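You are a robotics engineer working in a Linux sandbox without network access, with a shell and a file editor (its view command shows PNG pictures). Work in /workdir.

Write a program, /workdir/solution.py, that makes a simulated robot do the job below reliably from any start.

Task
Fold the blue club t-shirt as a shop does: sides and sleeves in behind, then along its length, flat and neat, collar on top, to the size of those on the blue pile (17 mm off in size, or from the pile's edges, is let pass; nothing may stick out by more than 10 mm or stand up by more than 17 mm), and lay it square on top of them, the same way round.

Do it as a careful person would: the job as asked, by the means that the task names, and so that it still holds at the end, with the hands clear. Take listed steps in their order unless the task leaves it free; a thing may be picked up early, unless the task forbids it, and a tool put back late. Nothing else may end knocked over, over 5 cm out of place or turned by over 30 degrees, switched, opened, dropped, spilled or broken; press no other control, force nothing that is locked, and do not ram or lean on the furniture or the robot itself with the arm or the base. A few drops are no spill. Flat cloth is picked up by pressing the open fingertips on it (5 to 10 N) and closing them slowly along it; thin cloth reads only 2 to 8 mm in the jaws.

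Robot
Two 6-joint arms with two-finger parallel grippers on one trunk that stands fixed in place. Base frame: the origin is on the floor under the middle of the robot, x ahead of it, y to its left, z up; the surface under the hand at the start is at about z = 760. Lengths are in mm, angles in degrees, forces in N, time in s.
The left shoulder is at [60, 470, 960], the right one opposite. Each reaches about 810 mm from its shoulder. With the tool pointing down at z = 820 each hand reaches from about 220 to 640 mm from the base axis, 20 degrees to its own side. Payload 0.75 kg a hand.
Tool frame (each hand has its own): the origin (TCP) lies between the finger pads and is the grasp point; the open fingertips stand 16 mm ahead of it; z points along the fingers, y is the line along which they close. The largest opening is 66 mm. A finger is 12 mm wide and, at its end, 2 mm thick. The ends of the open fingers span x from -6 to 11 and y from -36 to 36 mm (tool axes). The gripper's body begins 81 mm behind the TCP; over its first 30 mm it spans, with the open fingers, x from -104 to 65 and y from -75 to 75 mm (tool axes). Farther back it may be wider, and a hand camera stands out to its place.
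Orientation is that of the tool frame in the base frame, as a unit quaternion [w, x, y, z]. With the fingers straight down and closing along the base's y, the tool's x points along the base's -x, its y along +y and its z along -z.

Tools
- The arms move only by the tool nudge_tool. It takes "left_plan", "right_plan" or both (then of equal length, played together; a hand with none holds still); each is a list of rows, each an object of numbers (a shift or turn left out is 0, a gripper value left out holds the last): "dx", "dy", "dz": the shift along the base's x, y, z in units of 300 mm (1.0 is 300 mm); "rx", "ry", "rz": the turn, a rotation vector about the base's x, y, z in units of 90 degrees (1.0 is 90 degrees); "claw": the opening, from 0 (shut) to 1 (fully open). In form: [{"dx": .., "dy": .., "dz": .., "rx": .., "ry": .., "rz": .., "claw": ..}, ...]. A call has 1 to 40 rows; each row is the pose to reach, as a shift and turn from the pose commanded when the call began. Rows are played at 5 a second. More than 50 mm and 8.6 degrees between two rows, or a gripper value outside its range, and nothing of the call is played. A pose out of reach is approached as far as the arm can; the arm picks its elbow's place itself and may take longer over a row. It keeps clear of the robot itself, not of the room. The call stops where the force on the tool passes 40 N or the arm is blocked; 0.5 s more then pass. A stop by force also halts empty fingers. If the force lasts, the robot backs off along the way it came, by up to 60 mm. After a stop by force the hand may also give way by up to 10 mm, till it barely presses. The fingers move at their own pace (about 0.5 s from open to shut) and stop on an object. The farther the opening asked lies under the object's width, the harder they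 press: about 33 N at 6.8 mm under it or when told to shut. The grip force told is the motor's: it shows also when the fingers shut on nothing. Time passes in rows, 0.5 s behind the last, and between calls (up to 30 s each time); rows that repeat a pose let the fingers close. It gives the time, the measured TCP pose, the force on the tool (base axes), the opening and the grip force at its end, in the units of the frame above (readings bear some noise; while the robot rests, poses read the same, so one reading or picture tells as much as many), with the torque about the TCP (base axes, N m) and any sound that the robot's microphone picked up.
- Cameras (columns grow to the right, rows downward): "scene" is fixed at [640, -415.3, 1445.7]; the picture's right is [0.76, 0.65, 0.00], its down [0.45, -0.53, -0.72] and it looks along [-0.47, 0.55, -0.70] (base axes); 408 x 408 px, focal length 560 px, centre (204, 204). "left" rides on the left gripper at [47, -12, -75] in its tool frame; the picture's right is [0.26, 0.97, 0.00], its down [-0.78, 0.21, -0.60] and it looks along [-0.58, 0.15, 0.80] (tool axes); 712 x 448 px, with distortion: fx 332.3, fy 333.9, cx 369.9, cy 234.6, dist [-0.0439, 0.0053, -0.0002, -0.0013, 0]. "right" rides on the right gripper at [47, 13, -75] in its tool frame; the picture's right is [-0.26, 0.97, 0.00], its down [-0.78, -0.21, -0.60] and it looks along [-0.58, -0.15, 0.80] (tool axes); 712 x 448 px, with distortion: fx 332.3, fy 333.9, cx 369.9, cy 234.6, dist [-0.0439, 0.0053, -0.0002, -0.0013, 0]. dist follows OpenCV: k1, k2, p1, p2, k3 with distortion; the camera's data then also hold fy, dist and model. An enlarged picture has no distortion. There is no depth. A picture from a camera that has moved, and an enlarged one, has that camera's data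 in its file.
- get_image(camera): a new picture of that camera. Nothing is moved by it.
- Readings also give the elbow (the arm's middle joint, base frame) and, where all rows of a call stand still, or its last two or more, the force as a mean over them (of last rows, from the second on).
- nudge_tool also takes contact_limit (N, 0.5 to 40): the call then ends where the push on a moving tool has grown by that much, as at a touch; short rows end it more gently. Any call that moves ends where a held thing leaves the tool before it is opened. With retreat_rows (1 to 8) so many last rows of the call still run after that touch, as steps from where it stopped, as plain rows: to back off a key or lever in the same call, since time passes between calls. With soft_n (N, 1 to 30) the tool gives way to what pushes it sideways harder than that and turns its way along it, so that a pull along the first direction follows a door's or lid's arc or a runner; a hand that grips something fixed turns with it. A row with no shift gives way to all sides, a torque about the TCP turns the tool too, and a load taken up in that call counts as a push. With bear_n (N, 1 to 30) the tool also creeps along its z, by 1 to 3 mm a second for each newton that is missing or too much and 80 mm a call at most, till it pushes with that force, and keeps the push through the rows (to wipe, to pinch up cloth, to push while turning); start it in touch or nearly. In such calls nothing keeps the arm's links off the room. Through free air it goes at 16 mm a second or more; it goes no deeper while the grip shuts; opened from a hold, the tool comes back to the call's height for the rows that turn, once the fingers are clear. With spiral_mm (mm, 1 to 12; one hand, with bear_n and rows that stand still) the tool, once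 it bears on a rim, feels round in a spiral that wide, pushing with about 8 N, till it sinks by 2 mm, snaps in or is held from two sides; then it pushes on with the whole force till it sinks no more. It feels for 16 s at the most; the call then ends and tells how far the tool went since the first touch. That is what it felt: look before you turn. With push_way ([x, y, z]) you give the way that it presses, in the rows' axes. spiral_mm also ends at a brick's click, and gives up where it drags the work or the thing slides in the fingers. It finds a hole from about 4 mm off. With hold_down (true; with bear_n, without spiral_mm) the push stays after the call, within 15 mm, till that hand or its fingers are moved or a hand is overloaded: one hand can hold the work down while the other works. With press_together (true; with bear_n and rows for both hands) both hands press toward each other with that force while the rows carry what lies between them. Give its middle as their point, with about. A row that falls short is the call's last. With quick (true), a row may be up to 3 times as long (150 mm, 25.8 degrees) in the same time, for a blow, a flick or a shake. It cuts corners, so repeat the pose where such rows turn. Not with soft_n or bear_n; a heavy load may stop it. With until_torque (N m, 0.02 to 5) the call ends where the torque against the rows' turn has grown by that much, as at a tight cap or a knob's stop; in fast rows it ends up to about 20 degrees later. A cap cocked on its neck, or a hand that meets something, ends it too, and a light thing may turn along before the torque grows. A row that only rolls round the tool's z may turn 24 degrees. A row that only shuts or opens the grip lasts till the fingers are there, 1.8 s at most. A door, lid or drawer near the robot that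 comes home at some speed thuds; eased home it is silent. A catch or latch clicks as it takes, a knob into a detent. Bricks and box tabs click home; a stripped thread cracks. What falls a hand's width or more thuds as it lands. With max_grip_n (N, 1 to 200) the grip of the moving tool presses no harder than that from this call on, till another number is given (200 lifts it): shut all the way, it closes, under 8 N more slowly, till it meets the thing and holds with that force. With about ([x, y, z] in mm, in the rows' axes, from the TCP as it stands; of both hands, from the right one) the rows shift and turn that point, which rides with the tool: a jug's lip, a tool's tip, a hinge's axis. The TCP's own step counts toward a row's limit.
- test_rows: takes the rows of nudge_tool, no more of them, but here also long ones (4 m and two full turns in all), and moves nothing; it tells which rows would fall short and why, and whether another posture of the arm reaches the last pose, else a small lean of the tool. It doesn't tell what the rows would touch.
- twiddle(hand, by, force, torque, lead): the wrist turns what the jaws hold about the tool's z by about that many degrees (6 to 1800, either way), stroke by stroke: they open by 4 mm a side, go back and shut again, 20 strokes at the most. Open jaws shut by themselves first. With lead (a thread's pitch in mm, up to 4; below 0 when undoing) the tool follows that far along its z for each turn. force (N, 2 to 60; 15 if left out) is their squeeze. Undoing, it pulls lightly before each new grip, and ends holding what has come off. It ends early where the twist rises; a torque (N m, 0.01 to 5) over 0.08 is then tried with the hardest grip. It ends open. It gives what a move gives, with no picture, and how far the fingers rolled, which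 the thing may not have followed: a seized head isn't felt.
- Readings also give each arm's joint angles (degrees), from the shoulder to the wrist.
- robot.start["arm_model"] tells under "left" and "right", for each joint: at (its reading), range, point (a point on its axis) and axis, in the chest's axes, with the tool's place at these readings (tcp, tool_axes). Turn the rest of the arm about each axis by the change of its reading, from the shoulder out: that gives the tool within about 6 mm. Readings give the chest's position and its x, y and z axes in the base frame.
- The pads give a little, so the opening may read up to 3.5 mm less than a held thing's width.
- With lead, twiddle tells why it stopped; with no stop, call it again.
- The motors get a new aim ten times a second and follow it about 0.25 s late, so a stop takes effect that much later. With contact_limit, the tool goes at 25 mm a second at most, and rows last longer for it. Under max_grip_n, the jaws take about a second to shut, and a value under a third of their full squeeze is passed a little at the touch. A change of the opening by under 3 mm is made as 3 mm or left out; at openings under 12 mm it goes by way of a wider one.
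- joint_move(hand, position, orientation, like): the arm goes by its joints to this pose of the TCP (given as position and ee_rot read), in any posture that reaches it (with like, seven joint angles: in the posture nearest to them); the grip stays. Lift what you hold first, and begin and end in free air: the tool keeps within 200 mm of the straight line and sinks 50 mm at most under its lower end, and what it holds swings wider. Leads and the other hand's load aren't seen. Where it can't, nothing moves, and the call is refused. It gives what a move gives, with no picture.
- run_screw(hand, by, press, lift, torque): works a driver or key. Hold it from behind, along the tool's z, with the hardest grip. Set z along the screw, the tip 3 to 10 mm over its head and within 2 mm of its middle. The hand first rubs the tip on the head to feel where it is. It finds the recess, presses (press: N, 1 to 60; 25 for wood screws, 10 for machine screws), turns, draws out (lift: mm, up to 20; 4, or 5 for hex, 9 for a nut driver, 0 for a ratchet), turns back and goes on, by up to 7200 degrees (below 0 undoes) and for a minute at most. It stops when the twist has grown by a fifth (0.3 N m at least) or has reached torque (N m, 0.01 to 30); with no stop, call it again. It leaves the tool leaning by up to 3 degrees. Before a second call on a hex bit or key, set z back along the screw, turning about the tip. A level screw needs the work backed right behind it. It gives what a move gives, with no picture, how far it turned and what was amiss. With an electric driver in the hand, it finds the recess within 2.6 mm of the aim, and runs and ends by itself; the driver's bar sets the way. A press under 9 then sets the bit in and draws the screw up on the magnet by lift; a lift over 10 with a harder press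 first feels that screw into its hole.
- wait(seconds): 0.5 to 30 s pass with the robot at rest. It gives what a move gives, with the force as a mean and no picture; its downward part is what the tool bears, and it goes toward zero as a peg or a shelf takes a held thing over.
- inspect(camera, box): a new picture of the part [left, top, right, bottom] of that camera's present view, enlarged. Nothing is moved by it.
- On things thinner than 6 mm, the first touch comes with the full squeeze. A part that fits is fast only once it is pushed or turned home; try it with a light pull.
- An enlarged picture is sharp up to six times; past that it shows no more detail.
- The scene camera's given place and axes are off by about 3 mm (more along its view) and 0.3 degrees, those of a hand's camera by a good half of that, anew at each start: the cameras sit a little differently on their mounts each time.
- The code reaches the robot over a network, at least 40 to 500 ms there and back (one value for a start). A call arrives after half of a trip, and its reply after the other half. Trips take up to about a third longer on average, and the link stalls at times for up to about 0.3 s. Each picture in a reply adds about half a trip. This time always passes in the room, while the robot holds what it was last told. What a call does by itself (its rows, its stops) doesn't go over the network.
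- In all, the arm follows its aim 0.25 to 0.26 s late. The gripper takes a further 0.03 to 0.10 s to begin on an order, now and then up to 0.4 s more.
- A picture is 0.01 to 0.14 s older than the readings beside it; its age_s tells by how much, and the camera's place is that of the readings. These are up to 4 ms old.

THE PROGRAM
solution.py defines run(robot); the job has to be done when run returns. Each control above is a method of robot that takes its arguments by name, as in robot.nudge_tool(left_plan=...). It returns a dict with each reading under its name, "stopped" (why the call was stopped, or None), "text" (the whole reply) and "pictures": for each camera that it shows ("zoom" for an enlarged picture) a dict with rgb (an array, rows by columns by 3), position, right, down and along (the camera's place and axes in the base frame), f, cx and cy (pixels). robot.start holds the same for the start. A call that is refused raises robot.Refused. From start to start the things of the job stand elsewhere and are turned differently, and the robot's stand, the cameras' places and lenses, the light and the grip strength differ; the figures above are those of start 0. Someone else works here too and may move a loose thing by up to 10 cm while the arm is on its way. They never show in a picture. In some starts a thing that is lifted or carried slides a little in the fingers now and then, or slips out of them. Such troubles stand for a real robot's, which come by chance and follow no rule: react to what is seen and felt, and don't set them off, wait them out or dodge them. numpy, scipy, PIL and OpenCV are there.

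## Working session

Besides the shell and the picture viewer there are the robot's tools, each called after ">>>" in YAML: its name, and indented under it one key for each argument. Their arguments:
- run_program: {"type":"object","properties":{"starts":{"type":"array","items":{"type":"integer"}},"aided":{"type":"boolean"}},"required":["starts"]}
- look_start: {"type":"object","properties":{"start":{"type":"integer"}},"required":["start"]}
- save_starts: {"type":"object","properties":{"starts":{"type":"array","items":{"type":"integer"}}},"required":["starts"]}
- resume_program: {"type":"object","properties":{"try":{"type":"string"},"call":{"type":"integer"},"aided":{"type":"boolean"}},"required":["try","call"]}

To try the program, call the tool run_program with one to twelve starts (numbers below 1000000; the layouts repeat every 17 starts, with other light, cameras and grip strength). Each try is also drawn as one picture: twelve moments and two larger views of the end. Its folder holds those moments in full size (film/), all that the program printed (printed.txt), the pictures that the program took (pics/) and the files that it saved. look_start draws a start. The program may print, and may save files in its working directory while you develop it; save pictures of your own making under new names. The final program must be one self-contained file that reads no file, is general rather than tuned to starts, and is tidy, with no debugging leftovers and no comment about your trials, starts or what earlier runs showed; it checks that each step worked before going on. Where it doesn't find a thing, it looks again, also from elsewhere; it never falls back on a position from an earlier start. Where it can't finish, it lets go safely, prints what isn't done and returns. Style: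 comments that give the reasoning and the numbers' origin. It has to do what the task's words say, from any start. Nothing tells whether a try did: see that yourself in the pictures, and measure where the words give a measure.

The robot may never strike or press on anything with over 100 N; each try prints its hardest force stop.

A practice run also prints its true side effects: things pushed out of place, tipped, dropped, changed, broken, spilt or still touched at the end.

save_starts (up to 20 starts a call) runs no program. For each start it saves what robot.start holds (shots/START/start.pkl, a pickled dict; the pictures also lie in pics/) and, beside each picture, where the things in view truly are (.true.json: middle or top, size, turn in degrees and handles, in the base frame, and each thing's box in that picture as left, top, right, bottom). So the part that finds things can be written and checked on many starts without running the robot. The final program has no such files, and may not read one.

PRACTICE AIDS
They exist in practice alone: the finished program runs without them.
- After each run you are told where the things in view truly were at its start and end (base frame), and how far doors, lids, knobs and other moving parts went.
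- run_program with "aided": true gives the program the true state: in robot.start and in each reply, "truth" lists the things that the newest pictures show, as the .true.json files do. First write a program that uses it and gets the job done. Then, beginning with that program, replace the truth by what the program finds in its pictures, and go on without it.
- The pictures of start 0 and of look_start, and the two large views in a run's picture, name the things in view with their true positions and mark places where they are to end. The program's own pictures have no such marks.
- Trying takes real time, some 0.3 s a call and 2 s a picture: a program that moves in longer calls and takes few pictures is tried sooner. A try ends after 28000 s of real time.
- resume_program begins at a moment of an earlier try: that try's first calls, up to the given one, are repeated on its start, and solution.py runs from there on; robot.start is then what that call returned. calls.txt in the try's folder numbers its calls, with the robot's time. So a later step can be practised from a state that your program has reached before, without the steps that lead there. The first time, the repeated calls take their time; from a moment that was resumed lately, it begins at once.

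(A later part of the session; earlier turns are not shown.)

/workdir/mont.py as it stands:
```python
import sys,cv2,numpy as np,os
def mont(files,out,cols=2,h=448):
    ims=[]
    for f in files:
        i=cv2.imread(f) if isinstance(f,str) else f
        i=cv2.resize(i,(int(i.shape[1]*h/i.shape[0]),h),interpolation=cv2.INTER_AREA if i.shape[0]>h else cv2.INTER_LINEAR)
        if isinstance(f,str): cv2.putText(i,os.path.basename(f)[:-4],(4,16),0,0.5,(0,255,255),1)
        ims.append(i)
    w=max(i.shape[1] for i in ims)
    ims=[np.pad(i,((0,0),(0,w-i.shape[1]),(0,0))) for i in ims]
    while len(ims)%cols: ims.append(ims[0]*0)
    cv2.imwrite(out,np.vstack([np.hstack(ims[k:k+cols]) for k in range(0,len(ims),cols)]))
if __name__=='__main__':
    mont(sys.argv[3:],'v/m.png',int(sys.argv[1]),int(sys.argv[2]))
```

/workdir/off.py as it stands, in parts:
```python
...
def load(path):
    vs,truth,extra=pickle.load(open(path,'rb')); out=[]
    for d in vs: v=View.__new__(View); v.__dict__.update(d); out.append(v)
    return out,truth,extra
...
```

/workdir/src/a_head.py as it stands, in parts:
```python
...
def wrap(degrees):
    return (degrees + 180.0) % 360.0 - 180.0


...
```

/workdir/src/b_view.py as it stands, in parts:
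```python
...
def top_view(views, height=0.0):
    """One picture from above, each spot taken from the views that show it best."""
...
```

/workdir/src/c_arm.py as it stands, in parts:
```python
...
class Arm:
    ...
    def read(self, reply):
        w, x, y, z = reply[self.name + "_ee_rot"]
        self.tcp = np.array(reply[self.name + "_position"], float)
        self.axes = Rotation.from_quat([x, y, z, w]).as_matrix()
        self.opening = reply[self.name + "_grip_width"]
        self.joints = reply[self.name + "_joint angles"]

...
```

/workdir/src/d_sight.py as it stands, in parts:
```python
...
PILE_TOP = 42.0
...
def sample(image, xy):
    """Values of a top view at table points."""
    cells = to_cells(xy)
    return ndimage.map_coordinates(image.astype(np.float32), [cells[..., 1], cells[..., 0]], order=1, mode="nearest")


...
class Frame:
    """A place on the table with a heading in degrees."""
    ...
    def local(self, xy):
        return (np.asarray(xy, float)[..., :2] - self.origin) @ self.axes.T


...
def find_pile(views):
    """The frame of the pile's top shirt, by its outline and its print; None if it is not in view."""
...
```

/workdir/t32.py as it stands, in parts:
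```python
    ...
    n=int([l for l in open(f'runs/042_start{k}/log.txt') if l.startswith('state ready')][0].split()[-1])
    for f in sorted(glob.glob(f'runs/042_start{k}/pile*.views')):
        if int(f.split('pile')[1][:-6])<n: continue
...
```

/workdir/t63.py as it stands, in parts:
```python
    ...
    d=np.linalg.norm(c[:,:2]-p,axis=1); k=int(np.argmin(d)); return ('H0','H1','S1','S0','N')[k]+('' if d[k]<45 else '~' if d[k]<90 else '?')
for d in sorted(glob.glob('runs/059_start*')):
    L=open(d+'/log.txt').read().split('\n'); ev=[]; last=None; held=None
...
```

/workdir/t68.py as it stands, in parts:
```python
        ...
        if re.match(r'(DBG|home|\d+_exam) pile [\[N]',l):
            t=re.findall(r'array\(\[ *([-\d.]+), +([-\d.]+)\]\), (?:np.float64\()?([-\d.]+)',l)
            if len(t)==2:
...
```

View /workdir/v/m.png

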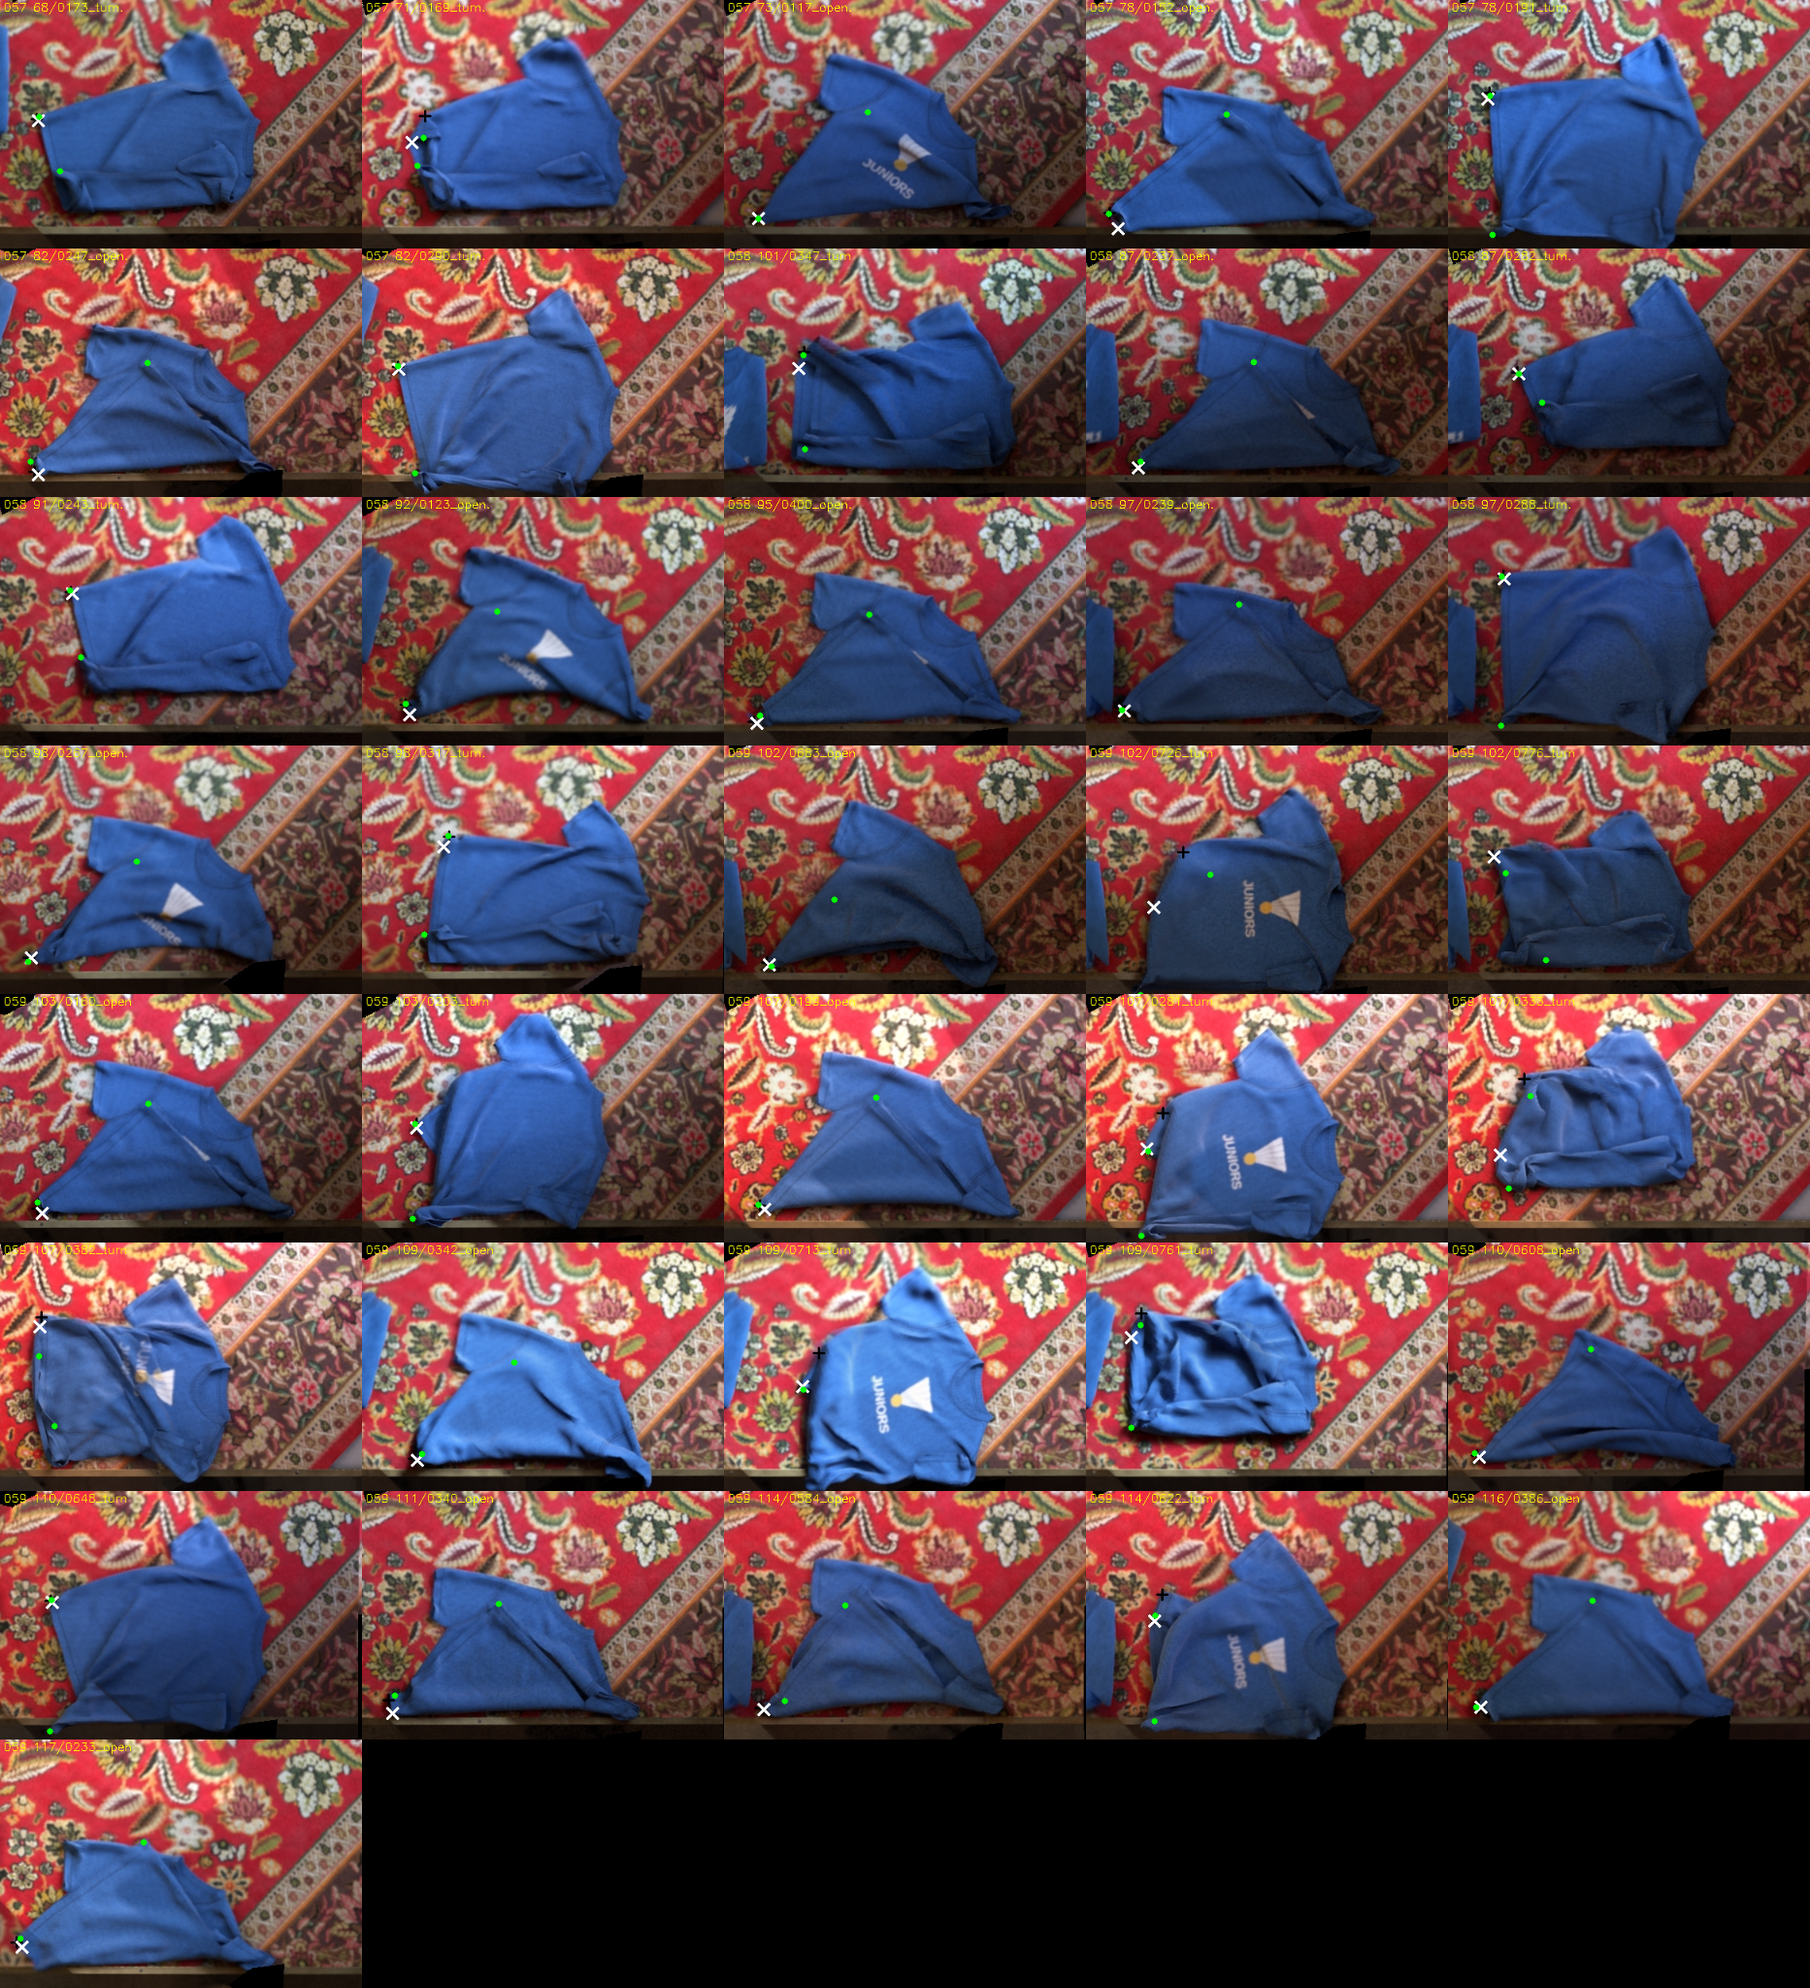

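```bash
cd /workdir && python3 crop.py '*_strip' 059 -10 290 -460 60 0.85 4 >/dev/null; cp v/m.png v/m1.png; python3 crop.py '*_packet' 059 0 290 -400 -20 0.93 5 > /dev/null; python3 - <<'EOF'
import cv2,numpy as np
a,b=cv2.imread('v/m1.png'),cv2.imread('v/m.png'); w=max(a.shape[1],b.shape[1])
cv2.imwrite('v/m.png',np.vstack([np.pad(x,((0,0),(0,w-x.shape[1]),(0,0))) for x in (a,b)]))
EOF
for d in runs/059_*; do grep -E "^DBG (far|strip)" $d/log.txt | uniq -w 10 | tr -s ' ' | sed -E "s/DBG strip \[[^]]*\] [-0-9]+//; s/hem.*//; s/^DBG far/\n${d: -3}/" | tr -d '\n' | sed -E "s/(${d: -3} hold)/\n\1/g"; done; echo; grep -h "DBG packet" runs/059_start117/log.txt | head -1; grep -hE "^(0742_exam|home) corners" runs/059_start116/log.txt | cut -c1-200
```

```text
102 hold [ 24.4 319.3] [143.8 227.9] fold [ 87. 107.9] widths [160. 174. 177. 177. 177. 181.5 181.5] 
103 hold [ 25.3 320.8] [156.5 223.7] fold [ 87. 104.9] widths [151. 162.5 167. 170.5 170.5 175.5 174.5] 
105 hold [ 19.4 334.5] [144.2 230.6] fold [ 87. 103.9] widths [163. 169. 175. 183. 182.5 184. 169.5] 
105 hold [ 21.9 304.4] [147.6 244.1] fold [ 85.5 102.5] widths [182.5 184. 181.5 185.5 176.5 178. 173.5] 
106 hold [ 22.1 313.7] [148.2 228.9] fold [ 80. 101.6] widths [154. 163. 167.5 172. 169. 175. 164.5] 
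109 hold [ 32.4 313.1] [127.5 222.8] fold [ 87. 103.8] widths [118.5 150. 169.5 172.5 174. 180. 162. ] 
110 hold [ 35. 306.9] [141.4 245.5] fold [ 87. 118.5] widths [130. 151. 169.5 173.5 178. 178. 159.5] 
110 hold [ 26.5 308.4] [148.7 221.2] fold [ 87. 101.2] widths [167.5 173.5 179. 178. 178. 178. 170.5] 
111 hold [ 23.9 297.8] [148.3 231.5] fold [ 87. 104.1] widths [168.5 178. 182.5 179.5 175.5 170.5 167.5] 
114 hold [ 19.5 317.5] [146.1 241.1] fold [ 87. 120.] widths [150. 156. 163.5 172. 171. 174. 171. ] 
115 hold [ 17.1 302.3] [143.3 235.1] fold [ 87. 105.3] widths [154.5 163. 169. 172.5 171. 168. 154. ] 
116 hold [ 18. 309.8] [143.1 238.7] fold [ 87. 121.5] widths [177.5 184. 189.5 184. 178. 176.5 170.5] 
117 hold [ 25.8 293. ] [149. 233.8] fold [ 87. 124.] widths [155.5 157.5 164.5 172. 178. 172.5 175. ] 
DBG packet [411.7 -99.2] -16 width [109.5 176.  201.5 181.5 187.  183.5] fold [-63.5 -67.5 -74.5 -83.5 -90.5] collar [109.5 112.5 113.  113.  112.  107.5 104.5 103.  103.5 103.5 100.5  97.5  93.5]
0742_exam corners [[-82.0, 90.0], [-92.0, -89.0], [106.0, -82.0], [132.0, 67.0]] own [[98.0, 33.0], [81.0, -71.0], [37.0, 25.0], [43.0, -31.0]] neck [119.2  14.6] top 41.0
home corners [[-89.0, -87.0], [111.0, -80.0], [137.0, 70.0], [-78.0, 92.0]] own [[103.0, 34.0], [86.0, -70.0], [42.0, 27.0], [48.0, -30.0]] neck [122.9  16.4] top 40.0Traceback (most recent call last):
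  File "/workdir/crop.py", line 21, in <module>
    mont(ims,'v/m.png',int(cols),ims[0].shape[0])
                                 ~~~^^^
IndexError: list index out of range
Traceback (most recent call last):
  File "/workdir/crop.py", line 21, in <module>
    mont(ims,'v/m.png',int(cols),ims[0].shape[0])
                                 ~~~^^^
IndexError: list index out of range
```

View /workdir/v/m.png

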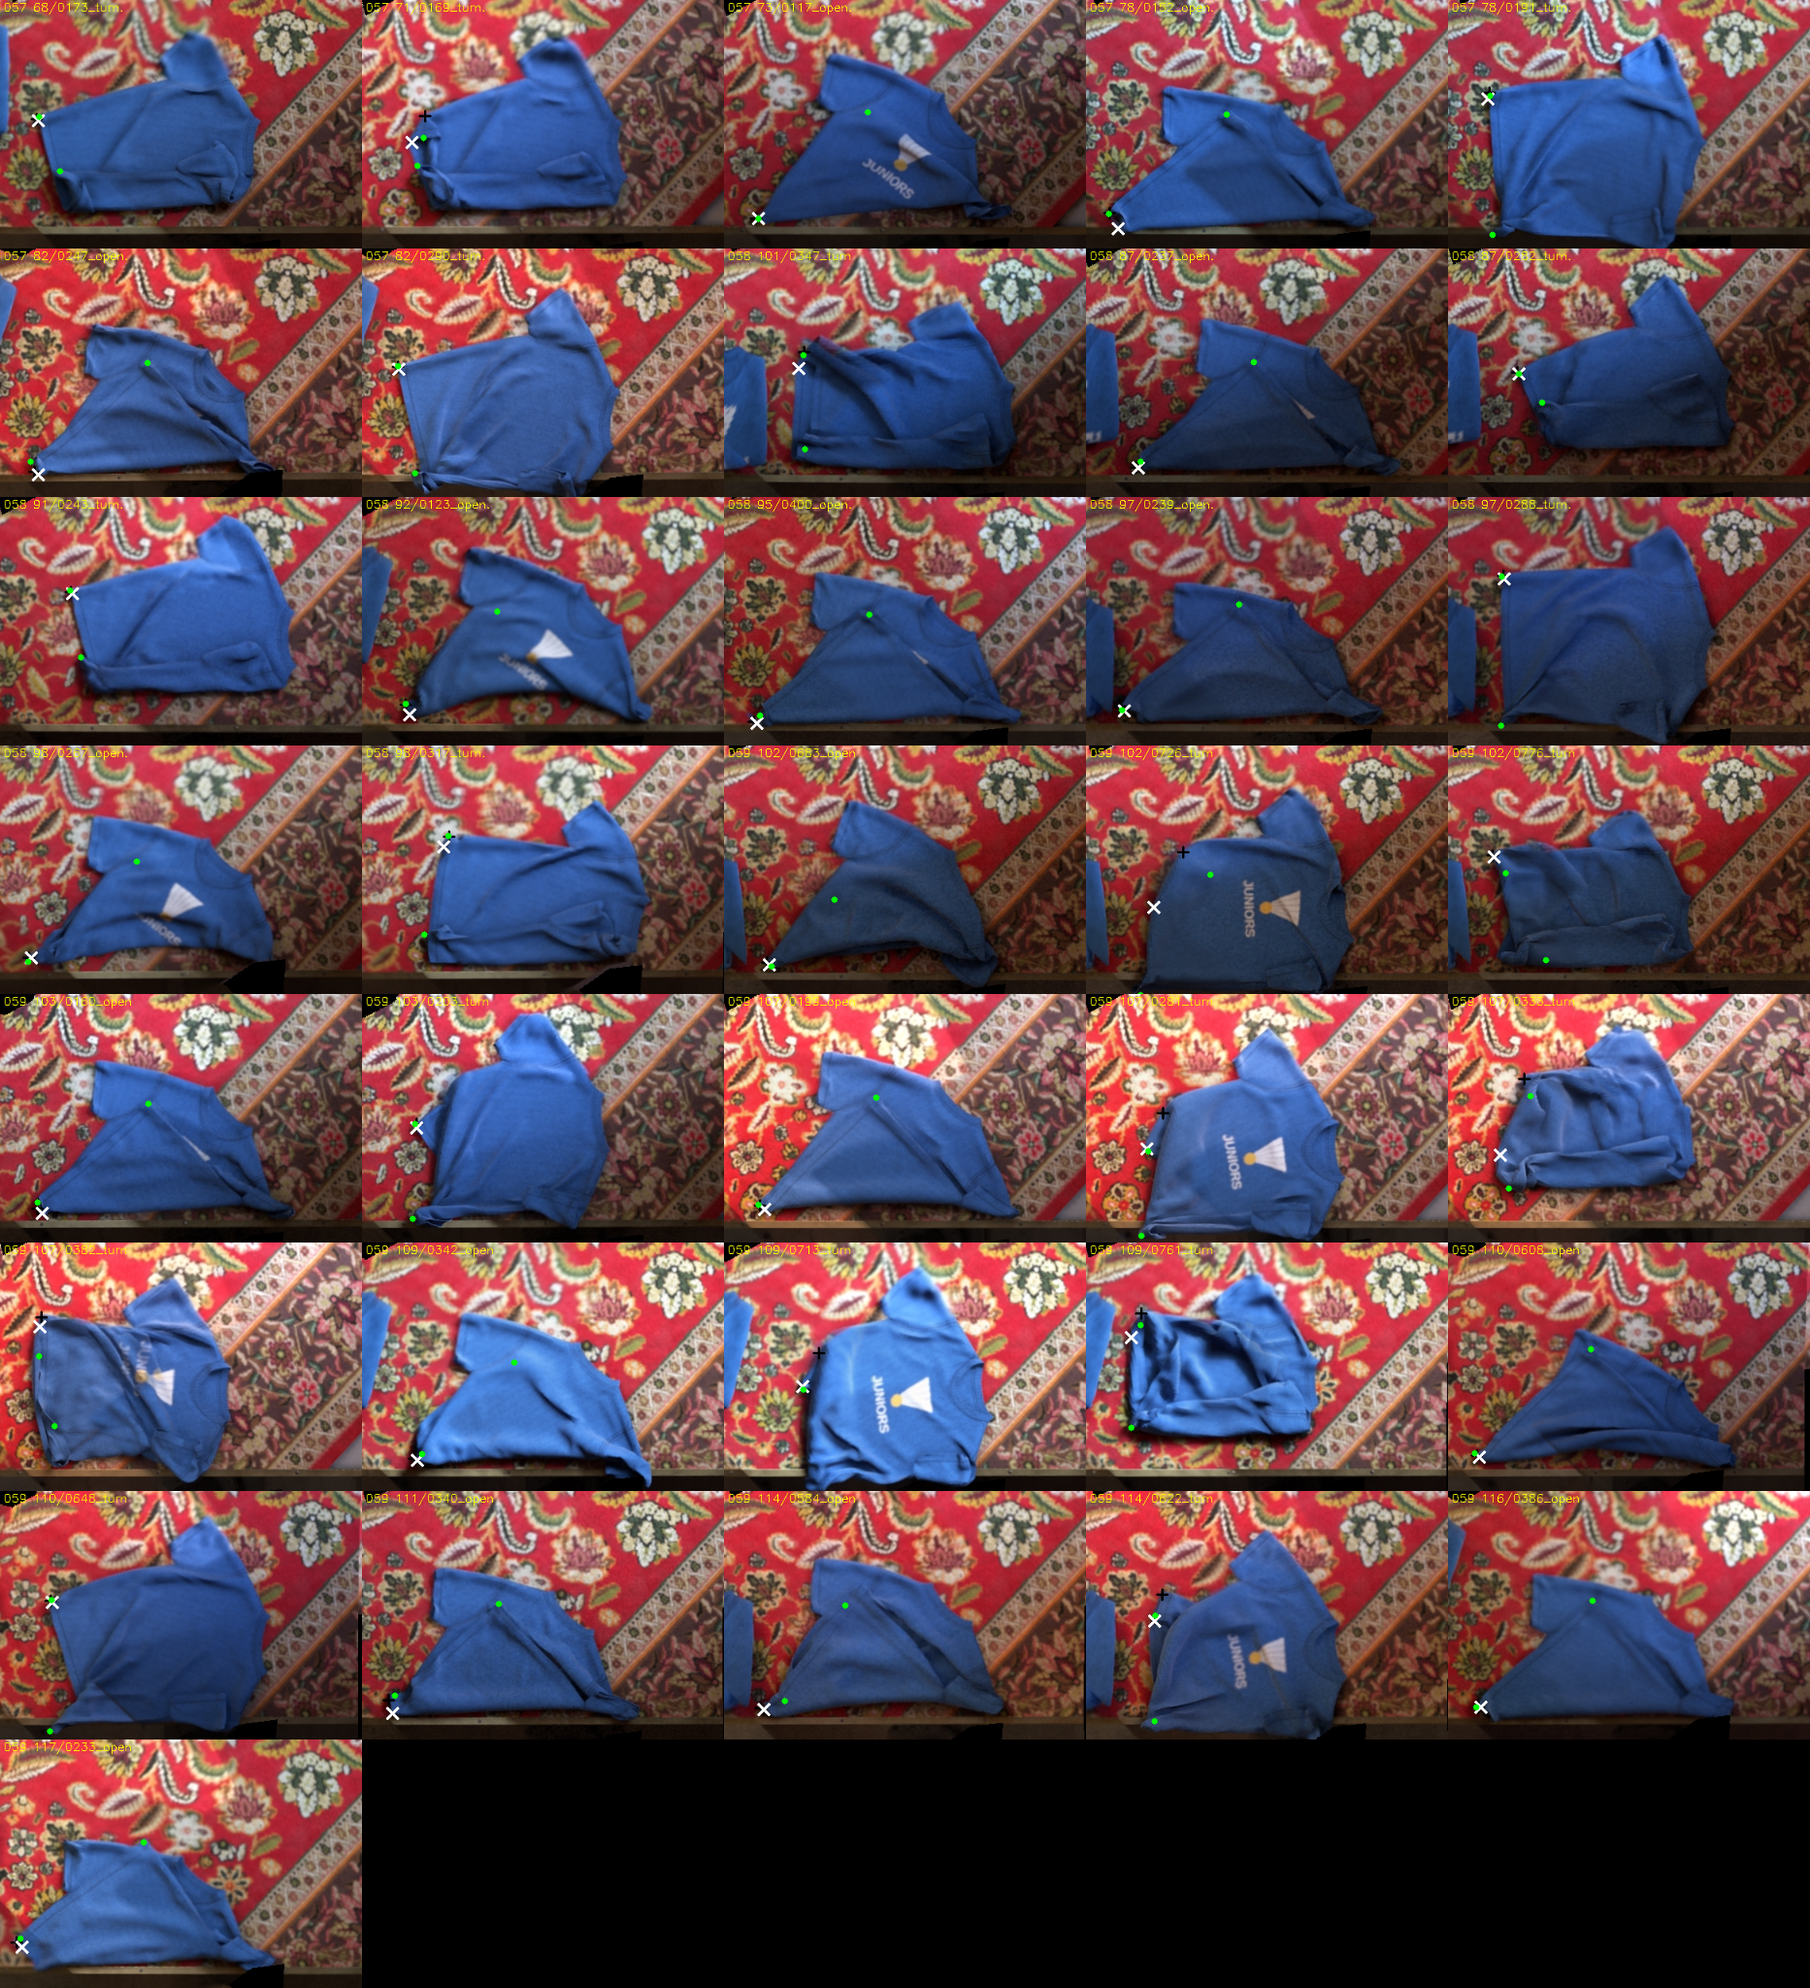

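```bash
cd /workdir && python3 crop.py '*_strip' 059 -10 290 -460 60 0.8 4 109@0462 110@0456 117@0534 106@0345 >/dev/null; cp v/m.png v/m1.png; python3 crop.py '*_turn' 059 -10 400 -460 60 0.8 4 109@0428 110@0418 117@0498 106@0309 >/dev/null; cp v/m.png v/m2.png; python3 crop.py '*_packet' 059 0 290 -400 20 0.8 5 117@0569 111@0508 115@0259 116@0562 110@0814 > /dev/null; python3 - <<'EOF'
import cv2,numpy as np
I=[cv2.imread(f) for f in ('v/m2.png','v/m1.png','v/m.png')]; w=max(a.shape[1] for a in I)
cv2.imwrite('v/m.png',np.vstack([np.pad(x,((0,0),(0,w-x.shape[1]),(0,0))) for x in I]))
EOF
grep -E "^DBG (hem|strip)" runs/059_start117/log.txt | cut -c1-260
```

```text
DBG strip [435.6  11.2] 272 widths [155.5 157.5 164.5 172.  178.  172.5 175. ] hem [-9.  -3.5  0.   1.   5. ] collar [406.  416.5 412.5 410.  410.5 414.  417.5 422.  430.  418.5 403. ]
DBG hem hold [ 5.7 15.2] [-55.9  64.3] laid [429.8 225.1] 271.5584026307163 top 415.53225806451616
```

View /workdir/v/m.png

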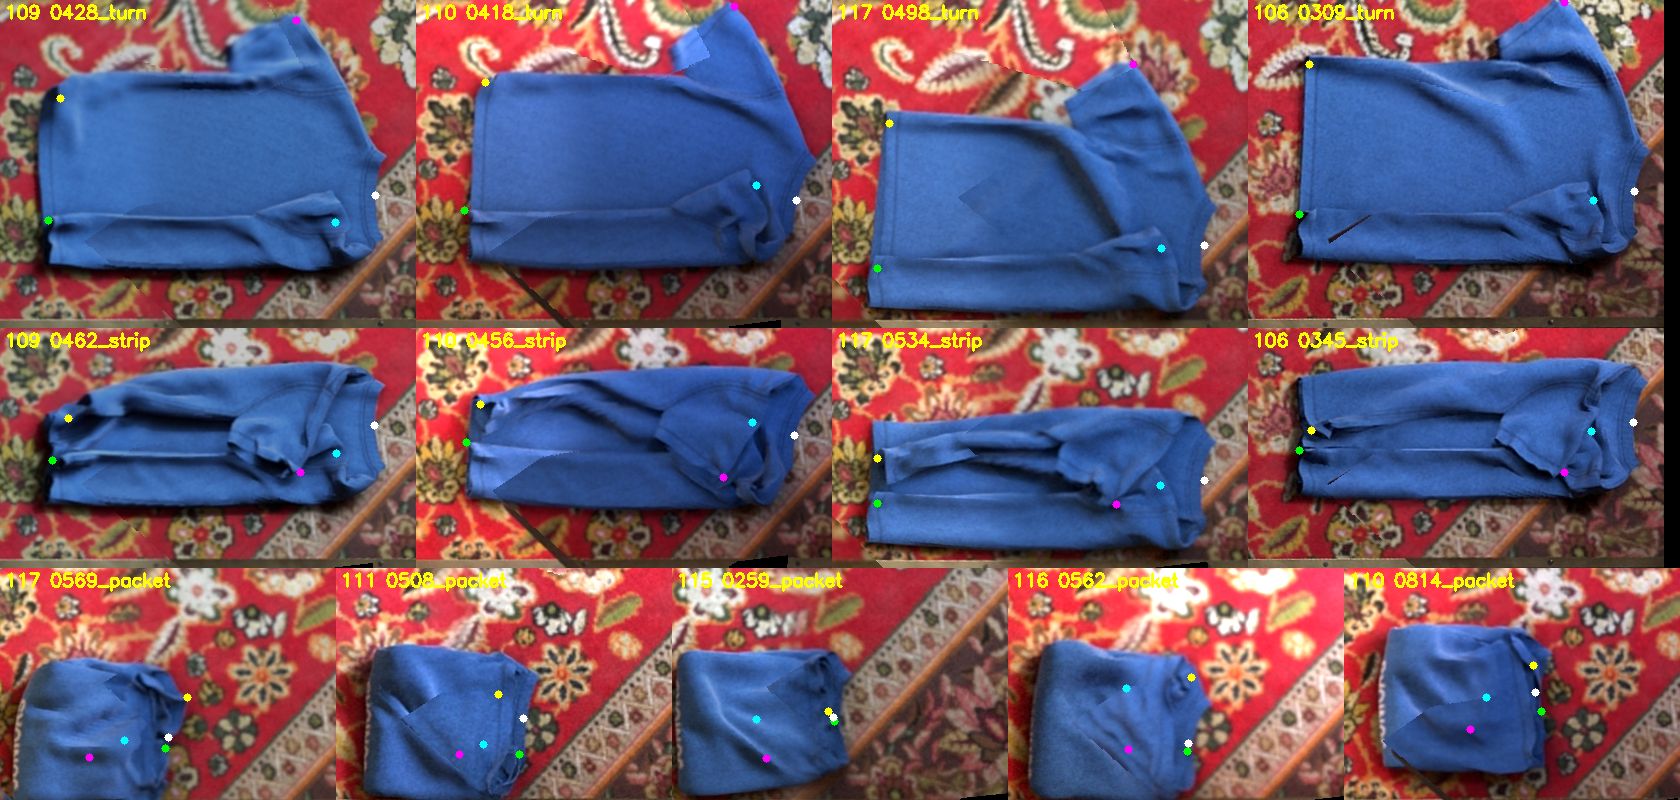

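```bash
cd /workdir && for d in runs/05[78]_*; do grep -E "^DBG (far|strip)" $d/log.txt | uniq -w 10 | tr -s ' ' | sed -E "s/DBG strip \[[^]]*\] [-0-9]+//; s/hem.*//; s/^DBG far/@${d:5:3}/" | tr -d '\n' | tr '@' '\n' | sed -E 's/(widths \[ ?[0-9.]+ [0-9.]+).*/\1/'; done; echo; for d in runs/05[6-9]_*; do grep -hE "_exam pile" $d/log.txt | sed 's/array//g; s/np.float64//g; s/[(){}]//g; s/home.*//; s/_exam pile//' | tr -s ' ' | sed "s/^/${d:5:3} ${d: -3} /" | awk '{gsub(/[][,]/," "); printf "%s %s %s  top-seen %.0f %.0f %.0f  low-top %.0f %.0f\n",$1,$2,$3,$4-$15,$5-$16,$6-$17,$9-$4,$10-$5}'; done | tail -32; grep -E "^DBG (pile|pushed|landed)" runs/059_start116/log.txt | cut -c1-200 | sed 's/array//g; s/np.float64//g'
```

```text
057 hold [ 30.2 302.7] [137.6 228.8] fold [ 89. 109.6] widths [143.5 156.
057 hold [ 29.9 312.1] [153.4 228.6] fold [ 89. 111.2] widths [134.5 144.
057 hold [ 25.3 308.4] [149.3 226.9] fold [ 89. 103.6] widths [155.5 168.
057 hold [ 21.3 306.1] [148. 224.6] fold [ 89. 111.1] widths [154. 159.
057 hold [ 28.4 316.5] [142.4 222. ] fold [ 89. 102.3] widths [156. 168.
057 hold [ 18.9 309.3] [141.9 229.7] fold [80. 96.7] widths [169. 181.
057 hold [ 28.9 297.4] [155.1 228.5] fold [89. 99.7] widths [143.5 153.
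057 hold [ 14.6 321.2] [138.9 244.5] fold [ 89. 103.9] widths [151.5 153.5
057 hold [ 23.4 314.8] [148.1 231.1] fold [ 88.4 113. ] widths [138.5 149.5
057 hold [ 19.4 334.8] [144. 233.7] fold [ 89. 104.8] widths [145. 156.
057 hold [ 15.2 309.2] [147.6 225.8] fold [ 89. 118.1] widths [146.5 162.
057 hold [ 19.6 311.6] [149.2 222. ] fold [86. 99.1] widths [158.5 169.
058 hold [ 25.3 293.3] [145.8 235. ] fold [91.3 97.5] widths [159. 164.5
058 hold [ 29.6 305.3] [149.3 238.8] fold [ 91.3 117.3] widths [166. 173.5
058 hold [ 23.5 296. ] [143.5 244. ] fold [ 95. 107.4] widths [152.5 163.5
058 hold [ 18.5 317.1] [145.8 237.1] fold [102. 102.8] widths [145.5 167.
058 hold [ 11.4 297.5] [149.5 224.9] fold [83.5 97.2] widths [169. 172.
058 hold [ 20.1 298.9] [144.3 242.1] fold [102. 110.7] widths [141. 155.
058 hold [ 24.5 291.5] [137.8 229.3] fold [ 91.7 101.5] widths [139.5 141.
058 hold [ 15.6 305.4] [147.4 231.7] fold [ 94.8 109.8] widths [128.5 149.5
058 hold [ 24.1 283.6] [147.5 223.6] fold [ 91.2 113.6] widths [149.5 157.
058 hold [ 19.2 299.7] [145. 233.8] fold [ 86.3 101.7] widths [160. 166.
056 t60 0354  top-seen 4 -1 -1  low-top 10 -4
056 t60 0390  top-seen 4 -1 -1  low-top 10 -4
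056 t63 0400  top-seen 0 1 -0  low-top 10 1
056 t63 0441  top-seen 0 1 -0  low-top 10 1
056 t63 0491  top-seen 0 1 -0  low-top 10 1
057 t68 0534  top-seen -9 -1 -1  low-top 36 4
057 t69 0526  top-seen 4 -1 -0  low-top 9 0
057 t72 0445  top-seen -1 -1 -1  low-top 10 -2
057 t73 0392  top-seen 2 -1 -1  low-top 11 0
057 t75 0406  top-seen -12 -17 -7  low-top 22 15
057 t77 0338  top-seen -0 -1 -1  low-top 9 -5
057 t78 0473  top-seen 1 1 -2  low-top 11 2
057 t81 0624  top-seen -18 -13 -9  low-top 23 16
057 t84 0520  top-seen 2 -4 -2  low-top 11 -4
058 t87 0529  top-seen 0 -2 -1  low-top 11 1
058 t91 0505  top-seen -2 -2 -0  low-top 10 -3
058 t92 0343  top-seen -0 -3 -0  low-top 13 7
058 t94 0359  top-seen 2 0 -1  low-top 9 -5
058 t98 0700  top-seen 0 4 -1  low-top 5 2
058 t99 0382  top-seen -4 0 -0  low-top 27 9
059 102 0409  top-seen -6 -3 3  low-top 23 11
059 103 0490  top-seen 6 -0 -0  low-top 9 0
059 105 0451  top-seen 0 0 -1  low-top 10 -4
059 105 0848  top-seen 0 0 -1  low-top 10 -4
059 105 0882  top-seen 0 0 -1  low-top 10 -4
059 105 0918  top-seen 0 0 -1  low-top 10 -4
059 106 0482  top-seen 1 -4 -1  low-top 10 -1
059 111 0613  top-seen 0 -0 -1  low-top 9 -6
059 114 0364  top-seen 2 0 -1  low-top 9 1
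059 115 0472  top-seen -0 1 -0  low-top 3 0
059 116 0708  top-seen -14 -3 0  low-top 36 11
059 116 0742  top-seen -15 -3 0  low-top 37 11
DBG pile score 0.67
DBG pile score 0.72
DBG pile [572.9 223.5 -16.1] [(([577., 222.]), -17.0, 0, 791.0), (([587., 223.]), -19.0, 0, 770.0)]
DBG pushed 270.0 60.0 7.199999999999999 [559.9 164.9  -8.9] done 1.0
DBG pile score 0.71
DBG pile [557.7 168.1  -8.3] [(([562., 167.]), -9.0, 0, 791.0), (([572., 163.]), -12.0, 0, 770.0)]
DBG pushed 180.0 140.0 8.4 [418.1 178.    0.1] done 1.0
DBG pile score 0.74
DBG pile [407.7 170.3   8. ] [(([394., 167.]), 8.0, 0, 791.0), (([430., 178.]), 1.0, 0, 770.0)]
DBG landed {'left': (([-79.1,  73.4]), (25.38492648418446), ([ 0.1, -0.4, -0.9]), -83), 'right': (([-80.7, -84.2]), (20.898595816599595), ([ 0.3,  0.1, -0.9]), 
DBG pushed 0.0 140.0 -33.6 [546.1 148.8 -25.6] done 1.0
DBG pile [550.3 136.8 -25.6] [(([540., 144.]), -24.0, 0, 791.0), (([545., 152.]), -26.0, 0, 770.0)]
DBG pushed 90.0 90.0 10.799999999999999 [581.4 221.3 -14.8] done 1.0
DBG pile [590.9 221.9 -17.8] [(([577., 226.]), -15.0, 0, 791.0), (([577., 216.]), -16.0, 0, 770.0)]
```

```bash
cd /workdir && cat > t74.py <<'EOF'
exec(open('off.py').read())
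import builtins,re
print=lambda *a,**k:None
from multiprocessing import Pool
J=[]
for d in sorted(glob.glob('runs/059_start*'))+['runs/057_start%d'%s for s in (68,75,81)]+['runs/058_start%d'%s for s in (99,92,85)]:
    F=sorted(glob.glob(d+'/pile*.views'),key=lambda f:int(re.findall(r'pile(\d+)',f)[0])); J+=F[:5]
def one(f):
    V,T,e=load(f); P=sorted([t for t in T if t['name'].startswith('folded')],key=lambda t:-t['centre'][2]); s=[t for t in T if t['name'].startswith('blue')][0]
    if len(P)<2 or s['centre'][2]>800: return None
    F=find_pile(V)
    if F is None: return None
    Tr=Frame(P[0]['centre'][:2],P[0]['yaw']+90); im,_=top_view(V,PILE_TOP)
    G=np.dstack(np.mgrid[-150:150,-120:120]); pic=np.dstack([sample(im[...,i],Tr(G)) for i in range(3)]).astype(np.uint8)
    return f,np.r_[Tr.local(F.origin),wrap(F.angle-Tr.angle)],np.r_[Tr.local(P[1]['centre']),P[1]['yaw']-P[0]['yaw']],pic,(Tr.origin,Tr.angle),(F.origin,F.angle),im
R=[r for r in Pool(2).map(one,J) if r]; pickle.dump(R,open('v/piles.pkl','wb')); builtins.print(len(R))
I=[]
for r in R:
    im=np.ascontiguousarray(r[3][::-1,::-1,::-1]); cv2.putText(im,r[0].split('start')[1][:3]+' %d %d %d'%tuple(r[1]),(2,14),0,0.5,(0,255,255),1); cv2.putText(im,'%d %d %d'%tuple(r[2]),(2,294),0,0.5,(0,255,255),1); I.append(im)
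S=sorted(range(len(R)),key=lambda i:-np.abs(R[i][1]).sum()); I=[I[i] for i in S[:15]]+[np.uint8(np.mean([r[3][::-1,::-1,::-1] for r in R],0))]
cv2.imwrite('v/m.png',np.vstack([np.hstack(I[i:i+8]) for i in (0,8)]))
EOF
time python3 t74.py; for s in 059_start116 059_start102 058_start99 057_start68 059_start103 059_start114; do echo "$s $(grep -E '^DBG (low |pushed)' runs/$s/log.txt | head -14 | sed -E 's/DBG low (T|F)[a-z]+ \[[^]]* ([0-9.]+) *\] /\1\2\//; s/DBG pushed ([0-9]+)\.0 ([0-9]+).*/<\1,\2>/' | tr '\n' ' ')"; done
```

```text
68
059_start116 T815.3/5.5 -1.2 T780.6/5.5 -1.0 F762./5.5 -0.1 <270,60> T813.6/3.0 -2.4 T782.2/3.0 -2.4 T768.2/3.0 -0.5 F762.5/3.0 0.3 <180,140> T817.7/9.1 -0.0 F784.1/9.1 -0.2 F769.4/9.1 -0.2 F764.8/9.1 -0.3 <0,140> 
059_start102 T817.1/3.0 -3.0 T785./3.0 -3.0 T764.2/3.0 -0.2 F764.3/3.0 0.1 <180,150> T821.7/8.4 0.4 F788.1/8.4 0.2 <0,160> T814.5/8.4 -0.0 F785.1/8.4 -0.1 F766.1/8.4 0.0 F764.9/8.4 0.2 F764.7/8.4 -0.0 <0,160> 
058_start99 T811.6/5.5 -1.4 T779.8/5.5 -1.0 F765.4/5.5 0.1 <270,50> T804.1/3.0 -1.8 T786.2/3.0 -2.2 T764.9/3.0 -0.3 F762.6/3.0 -0.2 <180,150> T820.1/9.1 0.2 F787.4/9.1 -0.2 F768.4/9.1 -0.1 F767.2/9.1 -0.1 <0,150> 
057_start68 T807.3/3.0 -2.2 T782.1/3.0 -2.6 T764.6/3.0 -0.5 F762.1/3.0 0.2 <180,150> T819.6/8.5 -0.1 F786.8/8.5 0.1 F765.3/8.5 0.0 F764.5/8.5 -0.1 F763.7/8.5 0.2 <0,170> 
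059_start103 T815.2/3.0 0.2 T784./3.0 0.2 T761.3/3.0 -0.1 <180,50> T819.6/7.8 -0.6 T789.2/7.8 -0.5 F765.9/7.8 -0.0 F764.4/7.8 -0.4 F763.9/7.8 -0.2 <270,180> T811.5/3.0 -0.3 T777./3.0 -0.5 T760.7/3.0 -0.5 T766.3/3.0 0.0 
059_start114 T815.1/3.0 0.1 T786.8/3.0 -0.1 T766./3.0 -0.0 <180,70> T820.7/7.3 -0.0 T790.1/7.3 0.2 F764.9/7.3 -0.2 <270,60> T814.1/3.0 -0.2 T781.6/3.0 -0.3 T765./3.0 0.1 <90,60> T822.8/7.8 0.5 F788.2/7.8 0.4 
real	1m3.166s
user	1m54.089s
sys	0m5.129s
```

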